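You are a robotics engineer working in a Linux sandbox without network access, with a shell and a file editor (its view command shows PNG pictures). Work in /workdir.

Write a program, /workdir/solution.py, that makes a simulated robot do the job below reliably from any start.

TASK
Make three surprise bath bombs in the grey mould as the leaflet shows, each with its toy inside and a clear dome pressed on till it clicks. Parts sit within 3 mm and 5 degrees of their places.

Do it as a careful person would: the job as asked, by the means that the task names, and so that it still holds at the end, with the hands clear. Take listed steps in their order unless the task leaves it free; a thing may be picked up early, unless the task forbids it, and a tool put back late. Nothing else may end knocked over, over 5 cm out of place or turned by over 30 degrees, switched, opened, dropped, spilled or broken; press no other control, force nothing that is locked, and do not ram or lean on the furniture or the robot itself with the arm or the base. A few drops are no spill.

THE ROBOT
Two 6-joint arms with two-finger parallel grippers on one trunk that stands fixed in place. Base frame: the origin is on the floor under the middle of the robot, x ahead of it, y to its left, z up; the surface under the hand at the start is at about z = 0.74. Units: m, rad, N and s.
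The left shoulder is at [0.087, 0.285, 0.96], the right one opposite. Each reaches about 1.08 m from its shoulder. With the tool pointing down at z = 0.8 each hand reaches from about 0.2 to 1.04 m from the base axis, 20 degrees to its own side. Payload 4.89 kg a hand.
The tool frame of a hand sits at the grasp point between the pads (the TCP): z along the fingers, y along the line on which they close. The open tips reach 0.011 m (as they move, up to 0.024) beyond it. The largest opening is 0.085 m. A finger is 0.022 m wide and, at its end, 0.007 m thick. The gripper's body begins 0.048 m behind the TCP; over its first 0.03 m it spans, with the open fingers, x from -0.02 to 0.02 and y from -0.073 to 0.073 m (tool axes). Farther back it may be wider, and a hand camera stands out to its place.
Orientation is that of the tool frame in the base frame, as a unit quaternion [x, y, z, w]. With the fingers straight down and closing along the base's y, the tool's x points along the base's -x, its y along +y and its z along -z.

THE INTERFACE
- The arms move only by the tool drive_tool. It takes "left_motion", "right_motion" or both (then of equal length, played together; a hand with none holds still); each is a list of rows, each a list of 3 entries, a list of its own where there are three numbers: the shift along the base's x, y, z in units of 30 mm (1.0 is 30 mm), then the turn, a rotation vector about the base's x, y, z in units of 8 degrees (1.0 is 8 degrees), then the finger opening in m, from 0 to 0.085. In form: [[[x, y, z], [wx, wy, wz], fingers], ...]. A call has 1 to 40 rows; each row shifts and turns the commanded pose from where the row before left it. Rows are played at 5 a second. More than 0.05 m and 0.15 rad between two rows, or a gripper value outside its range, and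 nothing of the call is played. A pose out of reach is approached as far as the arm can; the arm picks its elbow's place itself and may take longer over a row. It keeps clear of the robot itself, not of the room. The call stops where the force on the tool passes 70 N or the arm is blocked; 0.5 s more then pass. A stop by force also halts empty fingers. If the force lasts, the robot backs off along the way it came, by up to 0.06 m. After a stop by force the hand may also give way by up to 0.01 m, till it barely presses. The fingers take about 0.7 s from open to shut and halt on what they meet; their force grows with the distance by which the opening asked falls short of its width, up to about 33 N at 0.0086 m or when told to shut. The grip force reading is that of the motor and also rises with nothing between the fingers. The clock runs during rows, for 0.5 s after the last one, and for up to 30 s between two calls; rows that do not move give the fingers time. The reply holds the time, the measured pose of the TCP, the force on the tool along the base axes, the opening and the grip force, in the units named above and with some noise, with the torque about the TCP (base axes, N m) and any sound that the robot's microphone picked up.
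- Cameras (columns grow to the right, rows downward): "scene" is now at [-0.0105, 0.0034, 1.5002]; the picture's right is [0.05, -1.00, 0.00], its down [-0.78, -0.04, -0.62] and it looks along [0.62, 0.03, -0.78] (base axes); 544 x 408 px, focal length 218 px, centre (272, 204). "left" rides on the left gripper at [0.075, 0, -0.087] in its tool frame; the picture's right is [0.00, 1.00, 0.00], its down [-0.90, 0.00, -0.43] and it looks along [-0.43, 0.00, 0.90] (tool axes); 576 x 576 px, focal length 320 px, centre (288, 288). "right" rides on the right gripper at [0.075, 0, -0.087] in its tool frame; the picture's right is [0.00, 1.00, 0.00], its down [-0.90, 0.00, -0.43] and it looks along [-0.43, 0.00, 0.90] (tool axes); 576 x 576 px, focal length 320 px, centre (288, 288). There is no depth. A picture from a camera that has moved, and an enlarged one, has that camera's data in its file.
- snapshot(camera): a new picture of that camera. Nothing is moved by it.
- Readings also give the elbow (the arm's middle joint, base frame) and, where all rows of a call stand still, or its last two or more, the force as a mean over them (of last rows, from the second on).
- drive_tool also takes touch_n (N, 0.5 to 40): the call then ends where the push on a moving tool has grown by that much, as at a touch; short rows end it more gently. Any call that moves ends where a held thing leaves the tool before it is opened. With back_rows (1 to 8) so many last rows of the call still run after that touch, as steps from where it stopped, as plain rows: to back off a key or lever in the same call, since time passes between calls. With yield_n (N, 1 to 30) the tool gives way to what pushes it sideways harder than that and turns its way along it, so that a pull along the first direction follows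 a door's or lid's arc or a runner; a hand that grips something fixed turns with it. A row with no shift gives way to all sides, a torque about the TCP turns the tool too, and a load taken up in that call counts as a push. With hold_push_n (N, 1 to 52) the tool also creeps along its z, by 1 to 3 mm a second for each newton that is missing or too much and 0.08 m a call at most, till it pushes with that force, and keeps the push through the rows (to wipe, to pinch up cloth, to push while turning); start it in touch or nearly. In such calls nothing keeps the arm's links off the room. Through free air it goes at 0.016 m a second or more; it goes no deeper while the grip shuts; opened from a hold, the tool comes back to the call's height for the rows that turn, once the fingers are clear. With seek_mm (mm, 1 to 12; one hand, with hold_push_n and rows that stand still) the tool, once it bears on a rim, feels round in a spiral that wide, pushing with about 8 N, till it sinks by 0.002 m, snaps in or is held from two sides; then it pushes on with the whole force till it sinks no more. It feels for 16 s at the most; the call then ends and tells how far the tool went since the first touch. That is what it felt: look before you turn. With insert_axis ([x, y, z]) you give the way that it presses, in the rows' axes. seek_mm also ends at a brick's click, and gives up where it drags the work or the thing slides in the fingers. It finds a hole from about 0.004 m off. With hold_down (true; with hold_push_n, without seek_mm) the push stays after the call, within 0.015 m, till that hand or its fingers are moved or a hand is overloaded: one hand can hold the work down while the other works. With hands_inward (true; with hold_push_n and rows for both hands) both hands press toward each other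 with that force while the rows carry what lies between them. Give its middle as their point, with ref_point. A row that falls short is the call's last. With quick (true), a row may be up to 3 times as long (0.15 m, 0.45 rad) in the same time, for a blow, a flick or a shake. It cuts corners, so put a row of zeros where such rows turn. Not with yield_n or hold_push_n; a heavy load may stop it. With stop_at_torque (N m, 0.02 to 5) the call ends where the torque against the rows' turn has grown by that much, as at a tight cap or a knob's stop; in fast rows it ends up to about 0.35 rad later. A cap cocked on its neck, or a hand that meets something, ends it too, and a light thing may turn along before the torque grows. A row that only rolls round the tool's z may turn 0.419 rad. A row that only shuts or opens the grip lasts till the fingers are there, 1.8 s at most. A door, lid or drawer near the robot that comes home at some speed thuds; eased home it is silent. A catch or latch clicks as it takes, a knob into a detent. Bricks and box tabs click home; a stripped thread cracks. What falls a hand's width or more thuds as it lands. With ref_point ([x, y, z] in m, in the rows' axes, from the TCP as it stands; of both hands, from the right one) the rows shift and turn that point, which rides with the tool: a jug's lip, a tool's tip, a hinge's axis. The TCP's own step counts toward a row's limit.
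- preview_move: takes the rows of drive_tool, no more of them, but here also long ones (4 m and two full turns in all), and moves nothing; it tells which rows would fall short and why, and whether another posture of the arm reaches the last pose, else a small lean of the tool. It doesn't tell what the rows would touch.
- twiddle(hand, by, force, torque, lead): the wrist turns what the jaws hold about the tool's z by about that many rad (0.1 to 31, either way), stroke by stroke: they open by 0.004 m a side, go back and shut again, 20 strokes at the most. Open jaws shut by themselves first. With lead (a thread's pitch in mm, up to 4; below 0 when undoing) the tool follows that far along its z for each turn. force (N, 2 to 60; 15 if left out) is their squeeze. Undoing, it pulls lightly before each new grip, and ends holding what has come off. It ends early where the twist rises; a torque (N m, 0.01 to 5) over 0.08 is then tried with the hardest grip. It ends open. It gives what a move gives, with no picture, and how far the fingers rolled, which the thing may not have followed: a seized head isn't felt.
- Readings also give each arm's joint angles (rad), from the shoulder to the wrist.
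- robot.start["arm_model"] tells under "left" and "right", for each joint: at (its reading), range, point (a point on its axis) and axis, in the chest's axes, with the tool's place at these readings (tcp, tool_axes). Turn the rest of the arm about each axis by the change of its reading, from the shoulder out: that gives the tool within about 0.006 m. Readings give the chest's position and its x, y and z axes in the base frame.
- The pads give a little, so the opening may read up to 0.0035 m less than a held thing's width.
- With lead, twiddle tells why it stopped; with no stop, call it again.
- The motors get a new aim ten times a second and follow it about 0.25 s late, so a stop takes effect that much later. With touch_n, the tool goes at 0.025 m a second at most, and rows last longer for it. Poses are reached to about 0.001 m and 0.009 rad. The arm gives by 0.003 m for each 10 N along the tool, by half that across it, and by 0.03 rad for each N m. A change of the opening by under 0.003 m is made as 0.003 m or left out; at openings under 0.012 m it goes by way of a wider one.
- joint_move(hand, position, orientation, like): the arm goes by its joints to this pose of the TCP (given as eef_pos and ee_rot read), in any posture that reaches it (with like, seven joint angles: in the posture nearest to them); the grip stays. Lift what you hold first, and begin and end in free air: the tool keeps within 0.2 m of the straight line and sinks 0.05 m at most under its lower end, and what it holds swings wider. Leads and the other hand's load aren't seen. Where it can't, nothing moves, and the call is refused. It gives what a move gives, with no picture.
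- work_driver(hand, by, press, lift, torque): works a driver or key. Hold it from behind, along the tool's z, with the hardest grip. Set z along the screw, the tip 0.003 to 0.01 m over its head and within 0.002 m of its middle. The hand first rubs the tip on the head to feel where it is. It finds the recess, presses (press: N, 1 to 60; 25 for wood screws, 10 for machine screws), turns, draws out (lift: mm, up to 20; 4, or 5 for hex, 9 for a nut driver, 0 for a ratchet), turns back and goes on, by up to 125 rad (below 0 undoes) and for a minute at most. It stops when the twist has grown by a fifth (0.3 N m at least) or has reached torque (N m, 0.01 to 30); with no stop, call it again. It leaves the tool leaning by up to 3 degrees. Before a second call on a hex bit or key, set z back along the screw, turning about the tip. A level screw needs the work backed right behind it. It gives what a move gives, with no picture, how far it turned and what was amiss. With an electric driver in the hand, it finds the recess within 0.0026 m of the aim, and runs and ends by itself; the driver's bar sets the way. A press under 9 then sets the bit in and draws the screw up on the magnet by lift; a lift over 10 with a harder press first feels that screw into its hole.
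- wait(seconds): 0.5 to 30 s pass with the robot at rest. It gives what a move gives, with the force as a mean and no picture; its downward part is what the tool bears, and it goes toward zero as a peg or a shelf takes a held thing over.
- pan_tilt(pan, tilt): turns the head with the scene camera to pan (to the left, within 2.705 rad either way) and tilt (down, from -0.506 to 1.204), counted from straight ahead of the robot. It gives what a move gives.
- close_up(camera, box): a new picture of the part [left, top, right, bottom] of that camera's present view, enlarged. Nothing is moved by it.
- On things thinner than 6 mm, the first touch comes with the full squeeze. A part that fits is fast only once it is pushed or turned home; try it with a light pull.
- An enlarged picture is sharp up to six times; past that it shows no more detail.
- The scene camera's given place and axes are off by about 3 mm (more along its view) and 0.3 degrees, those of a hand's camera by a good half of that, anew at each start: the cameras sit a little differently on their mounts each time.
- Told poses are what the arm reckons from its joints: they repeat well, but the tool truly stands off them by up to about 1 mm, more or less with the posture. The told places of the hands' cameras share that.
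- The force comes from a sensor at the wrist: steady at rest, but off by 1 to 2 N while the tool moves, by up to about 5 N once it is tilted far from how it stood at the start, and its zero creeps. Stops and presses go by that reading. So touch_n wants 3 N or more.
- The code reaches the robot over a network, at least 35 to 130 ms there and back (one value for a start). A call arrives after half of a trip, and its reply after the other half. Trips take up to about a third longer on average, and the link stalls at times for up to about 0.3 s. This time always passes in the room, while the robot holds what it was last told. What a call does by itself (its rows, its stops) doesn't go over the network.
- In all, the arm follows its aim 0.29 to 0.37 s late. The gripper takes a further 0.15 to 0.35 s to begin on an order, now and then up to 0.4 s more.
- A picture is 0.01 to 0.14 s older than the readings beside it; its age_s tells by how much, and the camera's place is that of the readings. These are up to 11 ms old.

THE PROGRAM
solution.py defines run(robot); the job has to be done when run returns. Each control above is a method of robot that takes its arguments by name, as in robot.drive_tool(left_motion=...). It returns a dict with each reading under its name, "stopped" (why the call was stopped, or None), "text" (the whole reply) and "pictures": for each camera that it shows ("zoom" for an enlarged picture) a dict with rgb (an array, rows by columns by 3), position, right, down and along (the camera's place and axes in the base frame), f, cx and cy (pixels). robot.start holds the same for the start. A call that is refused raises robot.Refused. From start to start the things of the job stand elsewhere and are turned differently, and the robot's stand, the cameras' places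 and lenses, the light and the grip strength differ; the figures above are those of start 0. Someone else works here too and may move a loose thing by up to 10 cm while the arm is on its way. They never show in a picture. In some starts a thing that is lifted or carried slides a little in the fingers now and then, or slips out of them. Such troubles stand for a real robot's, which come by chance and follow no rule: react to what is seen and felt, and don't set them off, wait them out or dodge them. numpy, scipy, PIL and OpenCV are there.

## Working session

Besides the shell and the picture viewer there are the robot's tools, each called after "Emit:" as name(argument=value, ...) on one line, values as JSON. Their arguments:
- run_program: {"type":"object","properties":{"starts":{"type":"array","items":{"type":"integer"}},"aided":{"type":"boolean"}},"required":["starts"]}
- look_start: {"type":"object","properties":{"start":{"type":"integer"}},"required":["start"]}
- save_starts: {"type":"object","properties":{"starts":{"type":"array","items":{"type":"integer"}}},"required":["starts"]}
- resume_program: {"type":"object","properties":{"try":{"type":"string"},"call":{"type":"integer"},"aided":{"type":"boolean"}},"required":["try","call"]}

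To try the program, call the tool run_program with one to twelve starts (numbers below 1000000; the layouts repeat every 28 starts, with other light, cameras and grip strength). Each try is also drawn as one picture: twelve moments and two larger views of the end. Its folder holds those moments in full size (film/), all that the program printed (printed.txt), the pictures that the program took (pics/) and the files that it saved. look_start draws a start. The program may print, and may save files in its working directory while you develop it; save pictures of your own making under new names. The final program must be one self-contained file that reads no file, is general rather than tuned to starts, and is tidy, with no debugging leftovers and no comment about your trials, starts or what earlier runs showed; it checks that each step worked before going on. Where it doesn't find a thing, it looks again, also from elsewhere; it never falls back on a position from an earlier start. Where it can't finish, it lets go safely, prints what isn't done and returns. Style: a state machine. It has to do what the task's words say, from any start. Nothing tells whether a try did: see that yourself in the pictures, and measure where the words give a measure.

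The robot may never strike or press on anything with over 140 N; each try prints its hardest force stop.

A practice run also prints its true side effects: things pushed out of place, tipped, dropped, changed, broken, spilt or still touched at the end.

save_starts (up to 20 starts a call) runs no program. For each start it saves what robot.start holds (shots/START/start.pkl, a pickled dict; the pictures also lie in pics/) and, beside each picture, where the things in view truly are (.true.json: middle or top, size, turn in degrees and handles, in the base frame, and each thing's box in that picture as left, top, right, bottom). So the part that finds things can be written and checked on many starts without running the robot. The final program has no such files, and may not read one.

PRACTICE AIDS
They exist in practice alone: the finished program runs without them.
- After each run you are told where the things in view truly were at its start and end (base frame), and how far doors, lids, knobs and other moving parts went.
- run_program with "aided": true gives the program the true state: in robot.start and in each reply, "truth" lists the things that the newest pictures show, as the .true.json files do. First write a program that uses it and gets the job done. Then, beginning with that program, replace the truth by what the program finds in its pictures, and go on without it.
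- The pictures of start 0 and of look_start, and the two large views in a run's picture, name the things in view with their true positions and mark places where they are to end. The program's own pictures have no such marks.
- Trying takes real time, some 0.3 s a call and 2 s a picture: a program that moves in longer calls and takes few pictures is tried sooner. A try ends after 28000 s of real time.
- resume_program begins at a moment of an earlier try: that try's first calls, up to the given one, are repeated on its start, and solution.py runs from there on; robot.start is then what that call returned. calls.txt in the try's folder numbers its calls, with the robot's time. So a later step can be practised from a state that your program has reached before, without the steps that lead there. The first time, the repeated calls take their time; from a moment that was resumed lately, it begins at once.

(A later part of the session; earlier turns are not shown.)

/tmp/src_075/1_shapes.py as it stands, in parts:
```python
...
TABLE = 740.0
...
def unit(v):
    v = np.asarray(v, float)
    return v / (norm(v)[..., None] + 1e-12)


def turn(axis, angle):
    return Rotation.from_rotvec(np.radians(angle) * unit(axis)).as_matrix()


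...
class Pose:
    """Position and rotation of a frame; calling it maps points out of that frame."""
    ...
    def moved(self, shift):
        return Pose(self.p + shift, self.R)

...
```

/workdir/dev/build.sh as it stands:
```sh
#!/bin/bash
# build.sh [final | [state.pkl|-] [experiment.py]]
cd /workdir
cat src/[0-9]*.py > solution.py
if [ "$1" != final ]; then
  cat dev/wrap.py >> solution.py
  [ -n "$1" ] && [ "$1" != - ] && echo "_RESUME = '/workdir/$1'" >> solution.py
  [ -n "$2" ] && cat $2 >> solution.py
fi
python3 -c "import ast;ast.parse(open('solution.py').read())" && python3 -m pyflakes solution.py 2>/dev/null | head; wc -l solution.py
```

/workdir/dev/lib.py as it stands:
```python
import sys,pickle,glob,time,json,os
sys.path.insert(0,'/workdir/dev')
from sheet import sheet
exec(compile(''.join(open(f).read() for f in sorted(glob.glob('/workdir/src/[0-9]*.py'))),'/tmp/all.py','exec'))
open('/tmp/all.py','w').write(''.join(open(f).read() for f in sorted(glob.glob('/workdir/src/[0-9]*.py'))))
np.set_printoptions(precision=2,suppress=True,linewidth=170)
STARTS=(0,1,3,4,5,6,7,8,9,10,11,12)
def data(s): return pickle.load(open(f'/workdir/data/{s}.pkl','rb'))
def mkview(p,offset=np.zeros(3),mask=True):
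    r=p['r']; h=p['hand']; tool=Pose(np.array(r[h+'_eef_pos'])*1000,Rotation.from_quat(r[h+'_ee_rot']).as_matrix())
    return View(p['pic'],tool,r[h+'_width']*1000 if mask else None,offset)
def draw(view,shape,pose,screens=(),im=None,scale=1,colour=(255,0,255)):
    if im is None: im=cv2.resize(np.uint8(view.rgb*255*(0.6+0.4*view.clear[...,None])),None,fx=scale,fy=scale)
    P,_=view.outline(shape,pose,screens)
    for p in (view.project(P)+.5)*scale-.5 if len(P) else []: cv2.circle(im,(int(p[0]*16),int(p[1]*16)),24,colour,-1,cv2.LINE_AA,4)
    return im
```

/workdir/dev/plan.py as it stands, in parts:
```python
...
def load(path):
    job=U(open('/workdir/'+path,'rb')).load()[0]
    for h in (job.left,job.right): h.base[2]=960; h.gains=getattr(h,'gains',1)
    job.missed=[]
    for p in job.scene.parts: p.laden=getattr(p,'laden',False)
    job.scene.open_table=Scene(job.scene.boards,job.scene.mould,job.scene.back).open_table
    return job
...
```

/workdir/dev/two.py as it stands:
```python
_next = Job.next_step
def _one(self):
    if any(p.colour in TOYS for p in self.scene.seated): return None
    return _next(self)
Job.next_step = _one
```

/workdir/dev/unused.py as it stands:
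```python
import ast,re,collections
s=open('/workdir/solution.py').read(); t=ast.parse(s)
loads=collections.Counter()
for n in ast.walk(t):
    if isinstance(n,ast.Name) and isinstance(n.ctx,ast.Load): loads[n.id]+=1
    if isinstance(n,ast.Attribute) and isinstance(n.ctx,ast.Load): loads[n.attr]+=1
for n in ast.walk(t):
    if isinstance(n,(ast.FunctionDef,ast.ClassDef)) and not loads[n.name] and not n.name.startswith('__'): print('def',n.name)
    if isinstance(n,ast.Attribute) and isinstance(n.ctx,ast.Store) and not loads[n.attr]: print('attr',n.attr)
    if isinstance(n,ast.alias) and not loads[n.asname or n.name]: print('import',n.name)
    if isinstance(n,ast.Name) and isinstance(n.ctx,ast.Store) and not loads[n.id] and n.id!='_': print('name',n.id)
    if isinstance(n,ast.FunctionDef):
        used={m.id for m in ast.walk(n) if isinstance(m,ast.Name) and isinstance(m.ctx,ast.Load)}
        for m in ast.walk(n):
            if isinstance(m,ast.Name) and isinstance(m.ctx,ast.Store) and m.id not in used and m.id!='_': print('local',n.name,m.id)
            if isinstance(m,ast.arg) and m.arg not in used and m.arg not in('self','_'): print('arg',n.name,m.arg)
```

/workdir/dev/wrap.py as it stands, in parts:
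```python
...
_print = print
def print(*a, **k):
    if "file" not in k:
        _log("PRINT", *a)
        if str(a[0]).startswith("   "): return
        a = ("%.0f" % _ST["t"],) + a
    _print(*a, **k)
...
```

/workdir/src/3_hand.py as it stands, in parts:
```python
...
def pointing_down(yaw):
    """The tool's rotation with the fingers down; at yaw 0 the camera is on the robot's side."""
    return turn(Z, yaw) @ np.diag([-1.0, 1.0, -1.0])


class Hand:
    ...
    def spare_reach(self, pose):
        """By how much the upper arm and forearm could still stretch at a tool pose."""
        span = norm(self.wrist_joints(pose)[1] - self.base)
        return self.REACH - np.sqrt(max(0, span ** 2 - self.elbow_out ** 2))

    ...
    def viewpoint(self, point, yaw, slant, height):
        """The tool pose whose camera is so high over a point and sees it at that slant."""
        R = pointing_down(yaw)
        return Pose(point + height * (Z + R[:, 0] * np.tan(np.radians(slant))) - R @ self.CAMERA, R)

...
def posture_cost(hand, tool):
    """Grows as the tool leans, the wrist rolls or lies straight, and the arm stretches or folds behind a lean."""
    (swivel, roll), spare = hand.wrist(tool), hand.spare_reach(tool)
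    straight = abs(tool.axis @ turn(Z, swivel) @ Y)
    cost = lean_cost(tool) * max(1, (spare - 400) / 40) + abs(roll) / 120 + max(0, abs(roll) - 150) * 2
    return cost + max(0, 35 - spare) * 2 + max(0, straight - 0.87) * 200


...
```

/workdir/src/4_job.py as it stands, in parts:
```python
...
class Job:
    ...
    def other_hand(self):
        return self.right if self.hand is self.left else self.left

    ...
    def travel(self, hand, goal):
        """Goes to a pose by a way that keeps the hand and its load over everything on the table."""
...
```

Emit:
resume_program(try="076_start282", call=215, aided=true)

```text
start 282: the program crashed; ended at 450 s after 0 calls; force stops 0; side effects: none; picture: runs/079_start282/film.png
truly, at the start (base frame, m): three cup mould middle [0.543, -0.018, 0.749], turned -84.0 degrees; lower shell middle [0.476, 0.187, 0.761], turned -90.0 degrees; tiny toy duck middle [0.625, -0.321, 0.752], turned 3.0 degrees; upper shell middle [0.578, 0.29, 0.759], turned 122.0 degrees; lower shell middle [0.534, 0.373, 0.761], turned 38.0 degrees; tiny toy fish middle [0.482, -0.379, 0.758], turned -118.0 degrees; upper shell middle [0.561, 0.184, 0.759], turned -172.0 degrees; lower shell middle [0.495, 0.294, 0.761], turned -76.0 degrees; upper shell middle [0.426, 0.128, 0.752], turned -42.0 degrees; mould dome middle [0.526, -0.207, 0.773], turned 95.0 degrees; mould dome middle [0.466, -0.305, 0.773], turned 165.0 degrees; mould dome middle [0.554, -0.406, 0.773], turned -86.0 degrees; measuring jug middle [0.715, -0.425, 0.812], turned -90.0 degrees; shell board middle [0.498, 0.286, 0.744], turned -90.0 degrees; kitchen scale tare button middle [0.667, 0.39, 0.759], slid to -0.0 (shut 0.0, open 0.002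); toy and dome board middle [0.508, -0.321, 0.744], turned -86.0 degrees
truly, at the end (base frame, m): three cup mould middle [0.543, -0.018, 0.749], turned -84.0 degrees; lower shell middle [0.54, 0.062, 0.761], turned -99.0 degrees; upper shell middle [0.578, 0.29, 0.759], turned 122.0 degrees; lower shell middle [0.548, -0.016, 0.761], turned -1.0 degrees; tiny toy fish middle [0.482, -0.379, 0.758], turned -118.0 degrees; upper shell middle [0.561, 0.184, 0.759], turned -172.0 degrees; lower shell middle [0.557, -0.096, 0.761], turned -130.0 degrees; tiny toy frog middle [0.464, -0.208, 0.758], turned -81.0 degrees; upper shell middle [0.426, 0.128, 0.752], turned -42.0 degrees; mould dome middle [0.526, -0.207, 0.773], turned 95.0 degrees; mould dome middle [0.466, -0.305, 0.773], turned 165.0 degrees; mould dome middle [0.554, -0.406, 0.773], turned -86.0 degrees; toy and dome board middle [0.508, -0.321, 0.744], turned -86.0 degrees; shell board middle [0.498, 0.286, 0.744], turned -90.0 degrees; measuring jug middle [0.715, -0.425, 0.812], turned -90.0 degrees; kitchen scale tare button middle [0.667, 0.39, 0.759], slid to -0.0 (shut 0.0, open 0.002)
truly, parts that move: kitchen scale tare button slides from 0 (shut) to 2 (open) mm: -0 at the start, -0 to -0 on the way, -0 at the end; mould lid turns from 0 (shut) to 172 (open) degrees: -0 at the start, -0 to -0 on the way, -0 at the end
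Traceback (most recent call last):
  File "solution.py", line 1965, in run
    job = _load(_RESUME, spy); job.survey = job.next_step
  File "solution.py", line 1956, in _load
    job, _ST["calls"], _ST["t"] = U(open(path, "rb")).load()
                                    ~~~~^^^^^^^^^^^^
FileNotFoundError: [Errno 2] No such file or directory: '/workdir/runs/076_start282/state_215.pkl'
```

```bash
cd /workdir; cut -c1-150 runs/079_start282/log.txt | grep -v Mould | grep -A8 -E "PUT_DOWN|PRINT" | head -50
```

```text
(no output)
```

```bash
cd /workdir; ls runs/076_start282/state_21*; dev/build.sh runs/076_start282/state_214.pkl dev/two.py
```

```text
runs/076_start282/state_214.pkl
1975 solution.py
```

Emit:
resume_program(try="076_start282", call=214, aided=true)

```text
start 282: the program ran to its end; ended at 830 s after 160 calls; force stops 0; side effects: none; picture: runs/080_start282/film.png
truly, at the start (base frame, m): three cup mould middle [0.543, -0.018, 0.749], turned -84.0 degrees; lower shell middle [0.476, 0.187, 0.761], turned -90.0 degrees; tiny toy duck middle [0.625, -0.321, 0.752], turned 3.0 degrees; upper shell middle [0.578, 0.29, 0.759], turned 122.0 degrees; lower shell middle [0.534, 0.373, 0.761], turned 38.0 degrees; tiny toy fish middle [0.482, -0.379, 0.758], turned -118.0 degrees; upper shell middle [0.561, 0.184, 0.759], turned -172.0 degrees; lower shell middle [0.495, 0.294, 0.761], turned -76.0 degrees; upper shell middle [0.426, 0.128, 0.752], turned -42.0 degrees; mould dome middle [0.526, -0.207, 0.773], turned 95.0 degrees; mould dome middle [0.466, -0.305, 0.773], turned 165.0 degrees; mould dome middle [0.554, -0.406, 0.773], turned -86.0 degrees; measuring jug middle [0.715, -0.425, 0.812], turned -90.0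 degrees; shell board middle [0.498, 0.286, 0.744], turned -90.0 degrees; kitchen scale tare button middle [0.667, 0.39, 0.759], slid to -0.0 (shut 0.0, open 0.002); toy and dome board middle [0.508, -0.321, 0.744], turned -86.0 degrees
truly, at the end (base frame, m): three cup mould middle [0.543, -0.018, 0.749], turned -84.0 degrees; lower shell middle [0.54, 0.062, 0.761], turned -99.0 degrees; tiny toy duck middle [0.542, 0.062, 0.77], turned -115.0 degrees; upper shell middle [0.578, 0.29, 0.759], turned 122.0 degrees; lower shell middle [0.548, -0.017, 0.761], turned -47.0 degrees; tiny toy fish middle [0.482, -0.379, 0.758], turned -118.0 degrees; upper shell middle [0.561, 0.184, 0.759], turned -172.0 degrees; lower shell middle [0.557, -0.096, 0.761], turned -130.0 degrees; tiny toy frog middle [0.464, -0.208, 0.758], turned -81.0 degrees; upper shell middle [0.426, 0.128, 0.752], turned -42.0 degrees; mould dome middle [0.526, -0.207, 0.773], turned 95.0 degrees; mould dome middle [0.466, -0.305, 0.773], turned 165.0 degrees; mould dome middle [0.554, -0.406, 0.773], turned -86.0 degrees; leaflet middle [0.732, -0.01, 0.873], turned -90.0 degrees; shell board middle [0.498, 0.286, 0.744], turned -90.0 degrees; toy and dome board middle [0.508, -0.321, 0.744], turned -86.0 degrees
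truly, parts that move: kitchen scale tare button slides from 0 (shut) to 2 (open) mm: -0 at the start, -0 to -0 on the way, -0 at the end; mould lid turns from 0 (shut) to 172 (open) degrees: -0 at the start, -0 to -0 on the way, -0 at the end
537 blue lower shell: what was seen is not the part
668 duck: it slipped out
829 VERDICT duck 1.4mm -1+0 | BAD [('U', None), ('D', None)] | duck 3.4mm -52-49 | BAD [('T', (np.float64(3.3840143802851985), 769, 92, -82.0, 'duck')), ('U', None), ('D', None)] | BAD [('T', None), ('U', None), ('D', None)]
```

```bash
cd /workdir; cut -c1-150 runs/080_start282/log.txt | grep -v Mould | grep -A7 -E "PUT_DOWN|PRINT" | head -40
```

```text
 480 #229 PUT_DOWN blue lower shell w 48.0
 493 #233    drive [575.9 471.8 797.8] F [-3.2, 0.2, -3.1] w 48.0  
 496 #234    drive [576.  471.5 789.5] F [-2.4, -0.1, -3.3] w 48.0  
 500 #236 LOCATE blue lower shell w 60.4
 511 #241    fit f003 Round [576.  449.4 775.3] t0.0 y0.0 s0.00 err [ 2.  48.4 28. ] true t0 y-9.0
 511 #241 LOCATE blue lower shell w 85.2
 511 #241 SEARCH blue lower shell w 85.2
 537 #245    fit f004 Round [547.7 -16.  747.5] t0.0 y0.0 s0.00 err [  7.7 -78.    0.2] true t0 y-99.0
 537 #245 PRINT blue lower shell: what was seen is not the part
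 537 #245 RECOVER blue lower shell w 85.2
 537 #245 LOCATE blue lower shell w 85.2
 537 #245 SEARCH blue lower shell w 85.2
 568 #253    fit f005 Round [573.8 401.1 747.9] t0.4 y-1.3 s0.93 err [-0.3  0.1  0.6] true t0 y-9.0
 568 #253 REVIEW blue lower shell w 85.2
 568 #253 LOCATE pink lower shell w 85.2
 577 #257    fit f006 Round [540.   62.3 747.4] t0.3 y0.6 s0.93 err [-0.1  0.3  0.2] true t0 y-99.0
--
 664 #299 PUT_DOWN duck w 18.8
 668 #301    drive [556.2 432.4 847.3] F [0.2, 0.5, -1.3] w 5.2 stopped in row 10 (left hand): the held thing left the tool; the commanded pose is now
 668 #301 PRINT duck: it slipped out
 668 #301 RECOVER duck w 5.2
 672 #302 LOCATE duck w 85.2
 672 #302 SEARCH duck w 85.2
 718 #318    fit f019 Toy [481.  205.6 754.2] t91.7 y47.2 s0.98 err [ 0.3 -0.2 -2.1] true t92 y47.0
 718 #318 APPROACH duck w 85.2
 721 #322    fit f020 Toy [479.3 206.7 756.4] t91.7 y47.2 s1.00 err [-1.4  0.9  0.1] true t92 y47.0
 721 #322 GRASP duck w 85.2
--
 734 #327 PUT_DOWN duck w 23.2
 745 #330    drive [484.  315.9 775.2] F [-1.2, 1.3, -2.9] w 23.2  
 748 #331    drive [485.2 315.8 769. ] F [-1.3, 0.8, -2.2] w 23.2 stopped in row 11 (left hand): the force on the tool changed by as much as was asked
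 752 #333 LOCATE duck w 34.8
 762 #338    fit f021 Toy [481.1 306.7 745.8] t0.3 y149.8 s0.99 err [ 1.1 -0.3 -1.7] true t0 y150.0
 762 #338 APPROACH duck w 85.2
 765 #342    fit f022 Toy [479.6 307.2 747.5] t0.0 y149.8 s0.98 err [-0.4  0.2 -0. ] true t0 y150.0
 765 #342 GRASP duck w 85.2
--
 829 #374 PRINT VERDICT duck 1.4mm -1+0 | BAD [('U', None), ('D', None)] | duck 3.4mm -52-49 | BAD [('T', (np.float64(3.3840143802851985), 769, 92, -8
```

```bash
cd /workdir; cp -r src /tmp/src_080; dev/build.sh final; awk 'length>120' solution.py; python3 dev/unused.py; dev/build.sh
```

```text
1833 solution.py
arg outline eye
arg outline eye
arg outline eye
1969 solution.py
```

Emit:
run_program(starts=[310,311,314,316,320,321], aided=true)

```text
start 310: the program ran to its end; ended at 873 s after 426 calls; force stops 0; side effects: none; picture: runs/081_start310/film.png
truly, at the start (base frame, m): three cup mould middle [0.543, -0.018, 0.749], turned -84.0 degrees; lower shell middle [0.476, 0.187, 0.761], turned -90.0 degrees; tiny toy duck middle [0.625, -0.321, 0.752], turned 3.0 degrees; upper shell middle [0.578, 0.29, 0.759], turned 122.0 degrees; lower shell middle [0.534, 0.373, 0.761], turned 38.0 degrees; tiny toy fish middle [0.482, -0.379, 0.758], turned -118.0 degrees; upper shell middle [0.561, 0.184, 0.759], turned -172.0 degrees; lower shell middle [0.495, 0.294, 0.761], turned -76.0 degrees; tiny toy frog middle [0.464, -0.208, 0.758], turned -81.0 degrees; upper shell middle [0.426, 0.128, 0.752], turned -42.0 degrees; mould dome middle [0.526, -0.207, 0.773], turned 95.0 degrees; mould dome middle [0.466, -0.305, 0.773], turned 165.0 degrees; mould dome middle [0.554, -0.406, 0.773], turned -86.0 degrees; measuring jug middle [0.715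, -0.425, 0.812], turned -90.0 degrees; shell board middle [0.498, 0.286, 0.744], turned -90.0 degrees; kitchen scale tare button middle [0.667, 0.39, 0.759], slid to -0.0 (shut 0.0, open 0.002)
truly, at the end (base frame, m): three cup mould middle [0.543, -0.018, 0.749], turned -84.0 degrees; lower shell middle [0.541, 0.063, 0.761], turned -100.0 degrees; upper shell middle [0.541, 0.062, 0.783], turned 99.0 degrees; lower shell middle [0.549, -0.017, 0.761], turned 0.0 degrees; upper shell middle [0.55, -0.017, 0.783], turned -180.0 degrees; lower shell middle [0.558, -0.097, 0.761], turned -114.0 degrees; upper shell middle [0.557, -0.096, 0.783], turned -5.0 degrees; mould dome middle [0.557, -0.097, 0.777], turned 130.0 degrees; mould dome middle [0.541, 0.063, 0.777], turned -166.0 degrees; mould dome middle [0.549, -0.017, 0.777], turned -24.0 degrees; toy and dome board middle [0.508, -0.321, 0.744], turned -86.0 degrees; shell board middle [0.498, 0.286, 0.744], turned -90.0 degrees; measuring jug middle [0.715, -0.425, 0.812], turned -90.0 degrees
truly, parts that move: kitchen scale tare button slides from 0 (shut) to 2 (open) mm: -0 at the start, -0 to -0 on the way, -0 at the end
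873 All three bath bombs are made.
873 VERDICT duck 1.6mm -1+0 | fish 0.4mm +1+0 | frog 0.3mm -1+0

start 311: the program ran to its end; ended at 1152 s after 497 calls; force stops 0; side effects: none; picture: runs/081_start311/film.png
truly, at the start (base frame, m): three cup mould middle [0.629, -0.038, 0.749], turned -90.0 degrees; lower shell middle [0.567, 0.164, 0.761], turned -92.0 degrees; tiny toy duck middle [0.561, -0.415, 0.758], turned 27.0 degrees; upper shell middle [0.707, 0.25, 0.759], turned -126.0 degrees; lower shell middle [0.557, 0.317, 0.761], turned -101.0 degrees; upper shell middle [0.665, 0.154, 0.759], turned 75.0 degrees; lower shell middle [0.57, 0.249, 0.761], turned -92.0 degrees; tiny toy frog middle [0.711, -0.441, 0.758], turned 113.0 degrees; upper shell middle [0.663, 0.331, 0.759], turned -92.0 degrees; mould dome middle [0.537, -0.29, 0.773], turned -41.0 degrees; mould dome middle [0.677, -0.36, 0.773], turned 58.0 degrees; mould dome middle [0.669, -0.245, 0.773], turned 172.0 degrees; leaflet middle [0.832, -0.06, 0.873], turned -90.0 degrees; toy and dome board middle [0.616, -0.364, 0.744], turned -89.0 degrees; measuring jug middle [0.815, -0.475, 0.812], turned -90.0 degrees; shell board middle [0.615, 0.247, 0.744], turned -92.0 degrees
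truly, at the end (base frame, m): three cup mould middle [0.63, -0.038, 0.749], turned -90.0 degrees; lower shell middle [0.636, 0.041, 0.761], turned -93.0 degrees; upper shell middle [0.636, 0.041, 0.783], turned -140.0 degrees; lower shell middle [0.635, -0.038, 0.761], turned -71.0 degrees; upper shell middle [0.635, -0.037, 0.783], turned 60.0 degrees; lower shell middle [0.635, -0.117, 0.761], turned -122.0 degrees; upper shell middle [0.635, -0.117, 0.783], turned -123.0 degrees; mould dome middle [0.635, -0.118, 0.777], turned -14.0 degrees; mould dome middle [0.636, -0.038, 0.777], turned 98.0 degrees; mould dome middle [0.636, 0.042, 0.777], turned -165.0 degrees; toy and dome board middle [0.616, -0.364, 0.744], turned -89.0 degrees; shell board middle [0.615, 0.247, 0.744], turned -92.0 degrees
truly, parts that move: kitchen scale tare button slides from 0 (shut) to 2 (open) mm: -0 at the start, -0 to -0 on the way, -0 at the end
122 blue lower shell: a finger met something
362 fish: it slipped out
738 dome for the pink cup: it slipped out
747 dome for the pink cup: what was seen is not the part
1152 All three bath bombs are made.
1152 VERDICT duck 1.0mm +0+0 | fish 1.0mm -1+0 | frog 0.0mm +0+0

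start 314: the program ran to its end; ended at 925 s after 453 calls; force stops 0; side effects: none; picture: runs/081_start314/film.png
truly, at the start (base frame, m): three cup mould middle [0.64, 0.09, 0.749], turned -90.0 degrees; lower shell middle [0.531, 0.304, 0.761], turned 117.0 degrees; tiny toy duck middle [0.645, -0.055, 0.752], turned 90.0 degrees; upper shell middle [0.665, 0.385, 0.759], turned -90.0 degrees; lower shell middle [0.511, 0.486, 0.758], turned 70.0 degrees; tiny toy fish middle [0.561, -0.097, 0.758], turned 4.0 degrees; upper shell middle [0.676, 0.256, 0.759], turned -173.0 degrees; lower shell middle [0.525, 0.217, 0.754], turned 143.0 degrees; tiny toy frog middle [0.738, -0.28, 0.749], turned 102.0 degrees; upper shell middle [0.612, 0.451, 0.759], turned -106.0 degrees; mould dome middle [0.67, -0.152, 0.773], turned 55.0 degrees; mould dome middle [0.542, -0.157, 0.773], turned 179.0 degrees; mould dome middle [0.65, -0.299, 0.773], turned -89.0 degrees; shell board middle [0.62, 0.385, 0.744], turned -90.0 degrees; toy and dome board middle [0.609, -0.212, 0.744], turned -89.0 degrees; kitchen scale tare button middle [0.767, 0.49, 0.759], slid to -0.0 (shut 0.0, open 0.002)
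truly, at the end (base frame, m): three cup mould middle [0.64, 0.09, 0.749], turned -90.0 degrees; lower shell middle [0.646, 0.169, 0.761], turned 102.0 degrees; upper shell middle [0.646, 0.169, 0.783], turned -119.0 degrees; lower shell middle [0.646, 0.09, 0.761], turned 46.0 degrees; upper shell middle [0.647, 0.09, 0.783], turned 172.0 degrees; lower shell middle [0.647, 0.011, 0.761], turned 127.0 degrees; upper shell middle [0.647, 0.011, 0.783], turned -149.0 degrees; mould dome middle [0.646, 0.01, 0.777], turned 73.0 degrees; mould dome middle [0.646, 0.09, 0.777], turned -172.0 degrees; mould dome middle [0.646, 0.17, 0.777], turned -54.0 degrees; shell board middle [0.62, 0.385, 0.744], turned -90.0 degrees; toy and dome board middle [0.609, -0.212, 0.744], turned -89.0 degrees
truly, parts that move: kitchen scale tare button slides from 0 (shut) to 2 (open) mm: -0 at the start, -0 to -0 on the way, -0 at the end
581 white upper shell: it slipped out
924 All three bath bombs are made.
924 VERDICT duck 1.0mm +1+0 | fish 1.0mm +0+0 | frog 1.0mm +0+0

start 316: the program ran to its end; ended at 763 s after 393 calls; force stops 0; side effects: none; picture: runs/081_start316/film.png
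truly, at the start (base frame, m): three cup mould middle [0.527, 0.053, 0.749], turned -98.0 degrees; lower shell middle [0.51, 0.266, 0.761], turned -94.0 degrees; tiny toy duck middle [0.457, -0.343, 0.75], turned 69.0 degrees; upper shell middle [0.585, 0.349, 0.759], turned -30.0 degrees; lower shell middle [0.503, 0.433, 0.761], turned -180.0 degrees; tiny toy fish middle [0.479, -0.234, 0.758], turned 138.0 degrees; upper shell middle [0.6, 0.259, 0.759], turned -94.0 degrees; lower shell middle [0.516, 0.351, 0.761], turned -94.0 degrees; tiny toy frog middle [0.455, -0.121, 0.75], turned -99.0 degrees; upper shell middle [0.583, 0.431, 0.759], turned 111.0 degrees; mould dome middle [0.525, -0.142, 0.773], turned -11.0 degrees; mould dome middle [0.61, -0.255, 0.773], turned -90.0 degrees; mould dome middle [0.594, -0.337, 0.773], turned -177.0 degrees; leaflet middle [0.782, 0.04, 0.873], turned -90.0 degrees; toy and dome board middle [0.57, -0.255, 0.744], turned -90.0 degrees; kitchen scale tare button middle [0.717, 0.44, 0.759], slid to -0.0 (shut 0.0, open 0.002)
truly, at the end (base frame, m): three cup mould middle [0.527, 0.053, 0.749], turned -99.0 degrees; lower shell middle [0.544, 0.132, 0.761], turned -118.0 degrees; upper shell middle [0.545, 0.132, 0.783], turned -61.0 degrees; lower shell middle [0.532, 0.053, 0.761], turned 133.0 degrees; upper shell middle [0.532, 0.053, 0.783], turned -125.0 degrees; lower shell middle [0.521, -0.026, 0.761], turned -134.0 degrees; upper shell middle [0.521, -0.026, 0.783], turned 70.0 degrees; mould dome middle [0.545, 0.132, 0.777], turned 12.0 degrees; mould dome middle [0.521, -0.027, 0.777], turned -68.0 degrees; mould dome middle [0.533, 0.052, 0.777], turned -156.0 degrees; shell board middle [0.561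, 0.347, 0.744], turned -94.0 degrees; toy and dome board middle [0.57, -0.255, 0.744], turned -90.0 degrees; measuring jug middle [0.765, -0.375, 0.812], turned -90.0 degrees
truly, parts that move: kitchen scale tare button slides from 0 (shut) to 2 (open) mm: -0 at the start, -0 to -0 on the way, -0 at the end
763 All three bath bombs are made.
763 VERDICT duck 2.4mm +2+0 | fish 0.8mm +0+1 | frog 1.1mm +0+0

start 320: the program ran to its end; ended at 990 s after 458 calls; force stops 0; side effects: none; picture: runs/081_start320/film.png
truly, at the start (base frame, m): three cup mould middle [0.704, -0.102, 0.749], turned -84.0 degrees; lower shell middle [0.634, 0.081, 0.761], turned -156.0 degrees; tiny toy duck middle [0.768, -0.491, 0.758], turned -21.0 degrees; upper shell middle [0.715, 0.185, 0.759], turned -90.0 degrees; lower shell middle [0.577, 0.283, 0.761], turned -162.0 degrees; upper shell middle [0.734, 0.123, 0.759], turned -3.0 degrees; lower shell middle [0.603, 0.187, 0.761], turned -84.0 degrees; tiny toy frog middle [0.696, -0.34, 0.758], turned 109.0 degrees; upper shell middle [0.715, 0.27, 0.759], turned -90.0 degrees; mould dome middle [0.585, -0.249, 0.769], turned 140.0 degrees; mould dome middle [0.601, -0.384, 0.773], turned 99.0 degrees; mould dome middle [0.648, -0.503, 0.773], turned 98.0 degrees; shell board middle [0.67, 0.185, 0.744], turned -90.0 degrees; toy and dome board middle [0.67, -0.405, 0.744], turned -90.0 degrees; leaflet middle [0.882, -0.11, 0.873], turned -90.0 degrees; kitchen scale tare button middle [0.817, 0.29, 0.759], slid to -0.0 (shut 0.0, open 0.002)
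truly, at the end (base frame, m): three cup mould middle [0.704, -0.102, 0.749], turned -84.0 degrees; upper shell middle [0.702, -0.022, 0.783], turned -84.0 degrees; lower shell middle [0.71, -0.101, 0.761], turned 174.0 degrees; upper shell middle [0.71, -0.101, 0.783], turned -10.0 degrees; lower shell middle [0.719, -0.18, 0.761], turned -108.0 degrees; tiny toy frog middle [0.72, -0.18, 0.77], turned -114.0 degrees; upper shell middle [0.73, 0.042, 0.762], turned -76.0 degrees; mould dome middle [0.702, -0.022, 0.777], turned 174.0 degrees; mould dome middle [0.601, -0.384, 0.773], turned 99.0 degrees; mould dome middle [0.71, -0.101, 0.777], turned 147.0 degrees; toy and dome board middle [0.67, -0.405, 0.744], turned -90.0 degrees
truly, parts that move: kitchen scale tare button slides from 0 (shut) to 2 (open) mm: -0 at the start, -0 to -0 on the way, -0 at the end
438 frog: it slipped out
448 frog: what was seen is not the part
755 purple upper shell: it slipped out
765 purple upper shell: what was seen is not the part
786 purple upper shell: the hand was held up
788 purple upper shell: the hand was held up
791 purple upper shell: the hand was held up
793 purple upper shell: the hand was held up
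795 purple upper shell: the hand was held up
798 purple upper shell: the hand was held up
800 purple upper shell: the hand was held up
803 purple upper shell: the hand was held up
805 purple upper shell: the hand was held up
989 Not done: purple upper shell, dome for the green cup
989 VERDICT duck 0.4mm +1+0 | fish 1.7mm +2+0 | frog 1.9mm +0+0 | BAD [('U', None), ('D', None)]

start 321: the program ran to its end; ended at 717 s after 359 calls; force stops 0; side effects: none; picture: runs/081_start321/film.png
truly, at the start (base frame, m): three cup mould middle [0.603, -0.016, 0.749], turned -93.0 degrees; lower shell middle [0.493, 0.203, 0.761], turned -71.0 degrees; tiny toy duck middle [0.46, -0.287, 0.758], turned 119.0 degrees; upper shell middle [0.478, 0.126, 0.752], turned -78.0 degrees; lower shell middle [0.535, 0.357, 0.761], turned -179.0 degrees; tiny toy fish middle [0.686, -0.295, 0.75], turned -62.0 degrees; upper shell middle [0.614, 0.15, 0.759], turned 91.0 degrees; lower shell middle [0.525, 0.285, 0.761], turned -90.0 degrees; tiny toy frog middle [0.455, -0.163, 0.75], turned 141.0 degrees; upper shell middle [0.633, 0.231, 0.759], turned -52.0 degrees; mould dome middle [0.572, -0.212, 0.773], turned 84.0 degrees; mould dome middle [0.517, -0.311, 0.773], turned -175.0 degrees; mould dome middle [0.603, -0.327, 0.773], turned 4.0 degrees; toy and dome board middle [0.558, -0.336, 0.744], turned -89.0 degrees; shell board middle [0.57, 0.285, 0.744], turned -90.0 degrees; kitchen scale tare button middle [0.717, 0.39, 0.759], slid to -0.0 (shut 0.0, open 0.002)
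truly, at the end (base frame, m): three cup mould middle [0.604, -0.016, 0.749], turned -93.0 degrees; lower shell middle [0.613, 0.063, 0.761], turned -73.0 degrees; upper shell middle [0.613, 0.063, 0.783], turned -20.0 degrees; lower shell middle [0.609, -0.016, 0.761], turned 124.0 degrees; upper shell middle [0.609, -0.016, 0.783], turned 130.0 degrees; lower shell middle [0.606, -0.096, 0.761], turned -121.0 degrees; upper shell middle [0.606, -0.096, 0.783], turned -84.0 degrees; mould dome middle [0.61, -0.016, 0.777], turned 102.0 degrees; mould dome middle [0.613, 0.064, 0.777], turned -149.0 degrees; mould dome middle [0.606, -0.096, 0.777], turned 31.0 degrees; toy and dome board middle [0.558, -0.336, 0.744], turned -89.0 degrees; shell board middle [0.57, 0.285, 0.744], turned -90.0 degrees; measuring jug middle [0.765, -0.425, 0.812], turned -90.0 degrees
truly, parts that move: kitchen scale tare button slides from 0 (shut) to 2 (open) mm: -0 at the start, -0 to -0 on the way, -0 at the end
717 All three bath bombs are made.
717 VERDICT duck 0.5mm +1+0 | fish 0.3mm +1+0 | frog 1.2mm +1+0
```

```bash
cd /workdir; grep -A24 "PRINT purple upper shell: it slipped" runs/081_start320/log.txt | cut -c1-260; grep -n -E "^ *(#)?(39[5-9]|40[0-3])\b" runs/081_start320/calls.txt | cut -c1-200 | head; ls runs/081_start320/*.pkl | tr '\n' ' ' | sed 's/runs.081_start320.//g'
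```

```text
 755 #353 PRINT purple upper shell: it slipped out
 755 #353 RECOVER purple upper shell w 41.0
 755 #353 LOCATE purple upper shell w 41.0
 755 #353 SEARCH purple upper shell w 41.0
 765 #358    fit f103 Round [ 718.2 -180.1  771.5] t0.0 y0.0 s0.00 err [  7.2 -79.1   0.5] true t0 y-10.0
 765 #358 PRINT purple upper shell: what was seen is not the part
 765 #358 RECOVER purple upper shell w 85.3
 765 #358 LOCATE purple upper shell w 85.3
 765 #358 SEARCH purple upper shell w 85.3
 786 #360 PRINT purple upper shell: the hand was held up
 786 #360 RECOVER purple upper shell w 85.3
 786 #360 LOCATE purple upper shell w 85.3
 786 #360 SEARCH purple upper shell w 85.3
 788 #362 PRINT purple upper shell: the hand was held up
 788 #362 RECOVER purple upper shell w 85.3
 788 #362 LOCATE purple upper shell w 85.3
 788 #362 SEARCH purple upper shell w 85.3
 791 #364 PRINT purple upper shell: the hand was held up
 791 #364 RECOVER purple upper shell w 85.3
 791 #364 LOCATE purple upper shell w 85.3
 791 #364 SEARCH purple upper shell w 85.3
 793 #366 PRINT purple upper shell: the hand was held up
 793 #366 RECOVER purple upper shell w 85.3
 793 #366 LOCATE purple upper shell w 85.3
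 793 #366 SEARCH purple upper shell w 85.3
395:395 856.9 s drive_tool
396:396 860.9 s drive_tool
397:397 861.0 s close_up
398:398 865.0 s drive_tool
399:399 865.3 s close_up
400:400 866.2 s preview_move
401:401 869.4 s drive_tool
402:402 869.5 s snapshot
403:403 869.7 s close_up
state_119.pkl state_145.pkl state_164.pkl state_190.pkl state_204.pkl state_209.pkl state_23.pkl state_230.pkl state_235.pkl state_240.pkl state_245.pkl state_249.pkl state_288.pkl state_314.pkl state_339.pkl state_353.pkl state_358.pkl state_360.pkl state_362.pkl state_364.pkl state_366.pkl state_368.pkl state_370.pkl state_372.pkl state_374.pkl state_376.pkl state_381.pkl state_385.pkl state_390.pkl state_394.pkl state_420.pkl state_425.pkl state_451.pkl state_456.pkl state_48.pkl state_73.pkl state_99.pkl 
```

```bash
cd /workdir; cat > dev/e_held.py <<'E'
def _exp(job):
    h = job.hand; _print("at", h.pose.p, h.yaw, "back", job.scene.back, "spare", h.spare_reach(h.pose))
    x, y = np.clip(h.pose.p[0], job.scene.back - 200, job.scene.back - 60), h.pose.p[1]
    g = h.viewpoint(np.array([x, y, TABLE]), 0, 10, 330); _print("goal", g.p, "spare", h.spare_reach(g), "other", job.other_hand.pose.p)
    try: job.travel(h, g)
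    except Trouble as t: _print(t, h.pose.p, h.yaw); _print(_ST["last"]["text"][:900])
_EXP = _exp
E
dev/build.sh runs/081_start320/state_358.pkl dev/e_held.py
```

```text
1977 solution.py
```

Emit:
resume_program(try="081_start320", call=358, aided=true)

```text
start 320: the program ran to its end; ended at 769 s after 3 calls; force stops 0; side effects: none; picture: runs/082_start320/film.png
truly, at the start (base frame, m): three cup mould middle [0.704, -0.102, 0.749], turned -84.0 degrees; lower shell middle [0.634, 0.081, 0.761], turned -156.0 degrees; tiny toy duck middle [0.768, -0.491, 0.758], turned -21.0 degrees; upper shell middle [0.715, 0.185, 0.759], turned -90.0 degrees; lower shell middle [0.577, 0.283, 0.761], turned -162.0 degrees; upper shell middle [0.734, 0.123, 0.759], turned -3.0 degrees; lower shell middle [0.603, 0.187, 0.761], turned -84.0 degrees; tiny toy frog middle [0.696, -0.34, 0.758], turned 109.0 degrees; upper shell middle [0.715, 0.27, 0.759], turned -90.0 degrees; mould dome middle [0.585, -0.249, 0.769], turned 140.0 degrees; mould dome middle [0.601, -0.384, 0.773], turned 99.0 degrees; mould dome middle [0.648, -0.503, 0.773], turned 98.0 degrees; shell board middle [0.67, 0.185, 0.744], turned -90.0 degrees; toy and dome board middle [0.67, -0.405, 0.744], turned -90.0 degrees; leaflet middle [0.882, -0.11, 0.873], turned -90.0 degrees; kitchen scale tare button middle [0.817, 0.29, 0.759], slid to -0.0 (shut 0.0, open 0.002)
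truly, at the end (base frame, m): three cup mould middle [0.704, -0.102, 0.749], turned -84.0 degrees; lower shell middle [0.702, -0.021, 0.761], turned -163.0 degrees; upper shell middle [0.702, -0.022, 0.783], turned -84.0 degrees; lower shell middle [0.71, -0.101, 0.761], turned 174.0 degrees; upper shell middle [0.711, -0.101, 0.783], turned -10.0 degrees; lower shell middle [0.719, -0.18, 0.761], turned -108.0 degrees; tiny toy frog middle [0.72, -0.18, 0.77], turned -114.0 degrees; upper shell middle [0.73, 0.042, 0.762], turned -76.0 degrees; mould dome middle [0.585, -0.249, 0.769], turned 140.0 degrees; mould dome middle [0.601, -0.384, 0.773], turned 99.0 degrees; mould dome middle [0.648, -0.503, 0.773], turned 98.0 degrees; leaflet middle [0.882, -0.11, 0.873], turned -90.0 degrees; toy and dome board middle [0.67, -0.405, 0.744], turned -90.0 degrees; measuring jug middle [0.865, -0.525, 0.812], turned -90.0 degrees; strip and cover board middle [0.72, -0.372, 0.558], turned -90.0 degrees; shell board middle [0.67, 0.185, 0.744], turned -90.0 degrees
truly, parts that move: kitchen scale tare button slides from 0 (shut) to 2 (open) mm: -0 at the start, -0 to -0 on the way, -0 at the end
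at [ 692.9 -201.6  844.4] 39.877928159598646 back 790.0 spare 31.324328666023234
goal [ 709.7 -201.6  983. ] spare -12.591281074697918 other [ 400.7 -479.4 1029.6]
the hand was held up [ 704.9 -199.7  957.2] 7.223617965637878
time_s: 768.9
left_eef_pos: [0.7049, -0.1997, 0.9572]
left_ee_rot: [-0.063, 0.998, -0.003, 0.005]
left_contact_force: [0.4, 0.4, 0.2]
left_ft_torque: [-0.05, 0.05, -0.01]
left_width: 0.0853
left_grasp_force: 0.1
left_joint angles: [0.616, 1.265, 0.0, 0.021, 1.297, 1.571, 0.742]
left_elbow: [0.387, 0.18, 1.088]
left hand out of reach, approached as far as the arm can: row 1 (row 1: joint 3 at its end (1 is at the shoulder); short by 0.01 m and 0.052 rad)
right_eef_pos: [0.4006, -0.4794, 1.0296]
right_ee_rot: [-0.003, 1.0, 0.001, 0.0]
right_contact_force: [-0.3, 0.5, 0.0]
right_ft_torque: [-0.07, -0.04, 0.02]
right_width: 0.0853
right_grasp_force: 0.0
right_joint angles: [-0.571, -0.398, 0.0, 2.175, 1.777, 1.569, -0.578]
right_elbow: [-0.0748, -0.325, 1.3522]
left joints allow a turn about the tool's z of: [3.665, -2.269]
chest position: [-0.0001, 0.0001, 0.96]
chest axes: [[1.0, 0.0, 0.0]
769 VERDICT duck 0.4mm +1+0 | BAD [('D', None)] | BAD [('T', None), ('D', None)] | frog 1.9mm +0+0 | BAD [('U', None), ('D', None)]
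```

```bash
cd /workdir; cat dev/plan.py | head -20; cd dev; cat > /tmp/t.py <<'E'
import sys; sys.path.insert(0,'/workdir/dev')
from plan import *
job=load('/workdir/runs/081_start320/state_358.pkl'); h=job.left
for xy in ((719,-181),(730,-190),(745,-190),(760,-180)):
    out=[]
    for lean in (0,12,15):
        best=None
        for yaw in range(-180,180,15):
            R=pointing_down(yaw)@turn(Y,lean); R2=pointing_down(yaw)@turn(Y,-lean)
            for r in (R,R2):
                t=Pose((*xy,783),r); c=posture_cost(h,t)
                if best is None or c<best[0]: best=(c,yaw,t)
        c,yaw,t=best; hov=t.moved(-30*unit(t.R[:,0]*(1,1,0))+Z*65)
        out.append('lean %d yaw %d cost %.1f seat %.0f hover %.0f'%(lean,yaw,c,h.spare_reach(t),h.spare_reach(hov)))
    print(xy,out)
E
python3 /tmp/t.py
```

```text
# offline: load a state, set a part's pose from the log and list the grips
from lib import *
import lib
lib.Job._one=lib.Job.g=lib.Job.next_step
class U(pickle.Unpickler):
    def persistent_load(s, n): return None if n == "robot" else getattr(lib,n)
def load(path):
    job=U(open('/workdir/'+path,'rb')).load()[0]
    for h in (job.left,job.right): h.base[2]=960; h.gains=getattr(h,'gains',1)
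    job.missed=[]
    for p in job.scene.parts: p.laden=getattr(p,'laden',False)
    job.scene.open_table=Scene(job.scene.boards,job.scene.mould,job.scene.back).open_table
    return job
def show(job,step):
    job.step=step; t0=time.time(); part=step.part
    G=list(islice(plan_grips(job.scene,step.hand,part,job.seat(),[]),3))
    for c,g in G[:3]:
        t=part.pose@g.hold.pose.inverse()
        print('  cost %.1f'%c,t.p.round(),'axis',t.axis,'roll %.0f spare %.0f'%(step.hand.wrist(t)[1],step.hand.spare_reach(t)),'w',g.hold.width,g.opening,'room %.1f'%room_cost(job.scene,step.hand,t,g.hold,g.opening,part),'down tilt %.0f'%g.put_down.tilt if g.put_down else '')
    print('  %.1f s'%(time.time()-t0)); return GTraceback (most recent call last):
  File "/tmp/t.py", line 3, in <module>
    job=load('/workdir/runs/081_start320/state_358.pkl'); h=job.left
  File "/workdir/dev/plan.py", line 8, in load
    job=U(open('/workdir/'+path,'rb')).load()[0]
          ~~~~^^^^^^^^^^^^^^^^^^^^^^^
FileNotFoundError: [Errno 2] No such file or directory: '/workdir//workdir/runs/081_start320/state_358.pkl'
```

```bash
cd /workdir/dev; sed -i "s#/workdir/runs#runs#" /tmp/t.py; python3 /tmp/t.py
```

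```text
(719, -181) ['lean 0 yaw -30 cost 0.0 seat 35 hover -2', 'lean 12 yaw -30 cost 0.3 seat 85 hover 49', 'lean 15 yaw -30 cost 0.4 seat 96 hover 61']
(730, -190) ['lean 0 yaw -30 cost 27.9 seat 21 hover -16', 'lean 12 yaw -30 cost 0.3 seat 70 hover 35', 'lean 15 yaw -30 cost 0.4 seat 81 hover 47']
(745, -190) ['lean 0 yaw -30 cost 50.4 seat 10 hover -27', 'lean 12 yaw -30 cost 0.3 seat 59 hover 24', 'lean 15 yaw -30 cost 0.4 seat 70 hover 35']
(760, -180) ['lean 0 yaw -30 cost 59.9 seat 5 hover -32', 'lean 12 yaw -30 cost 0.2 seat 54 hover 19', 'lean 15 yaw -30 cost 0.4 seat 66 hover 31']
```

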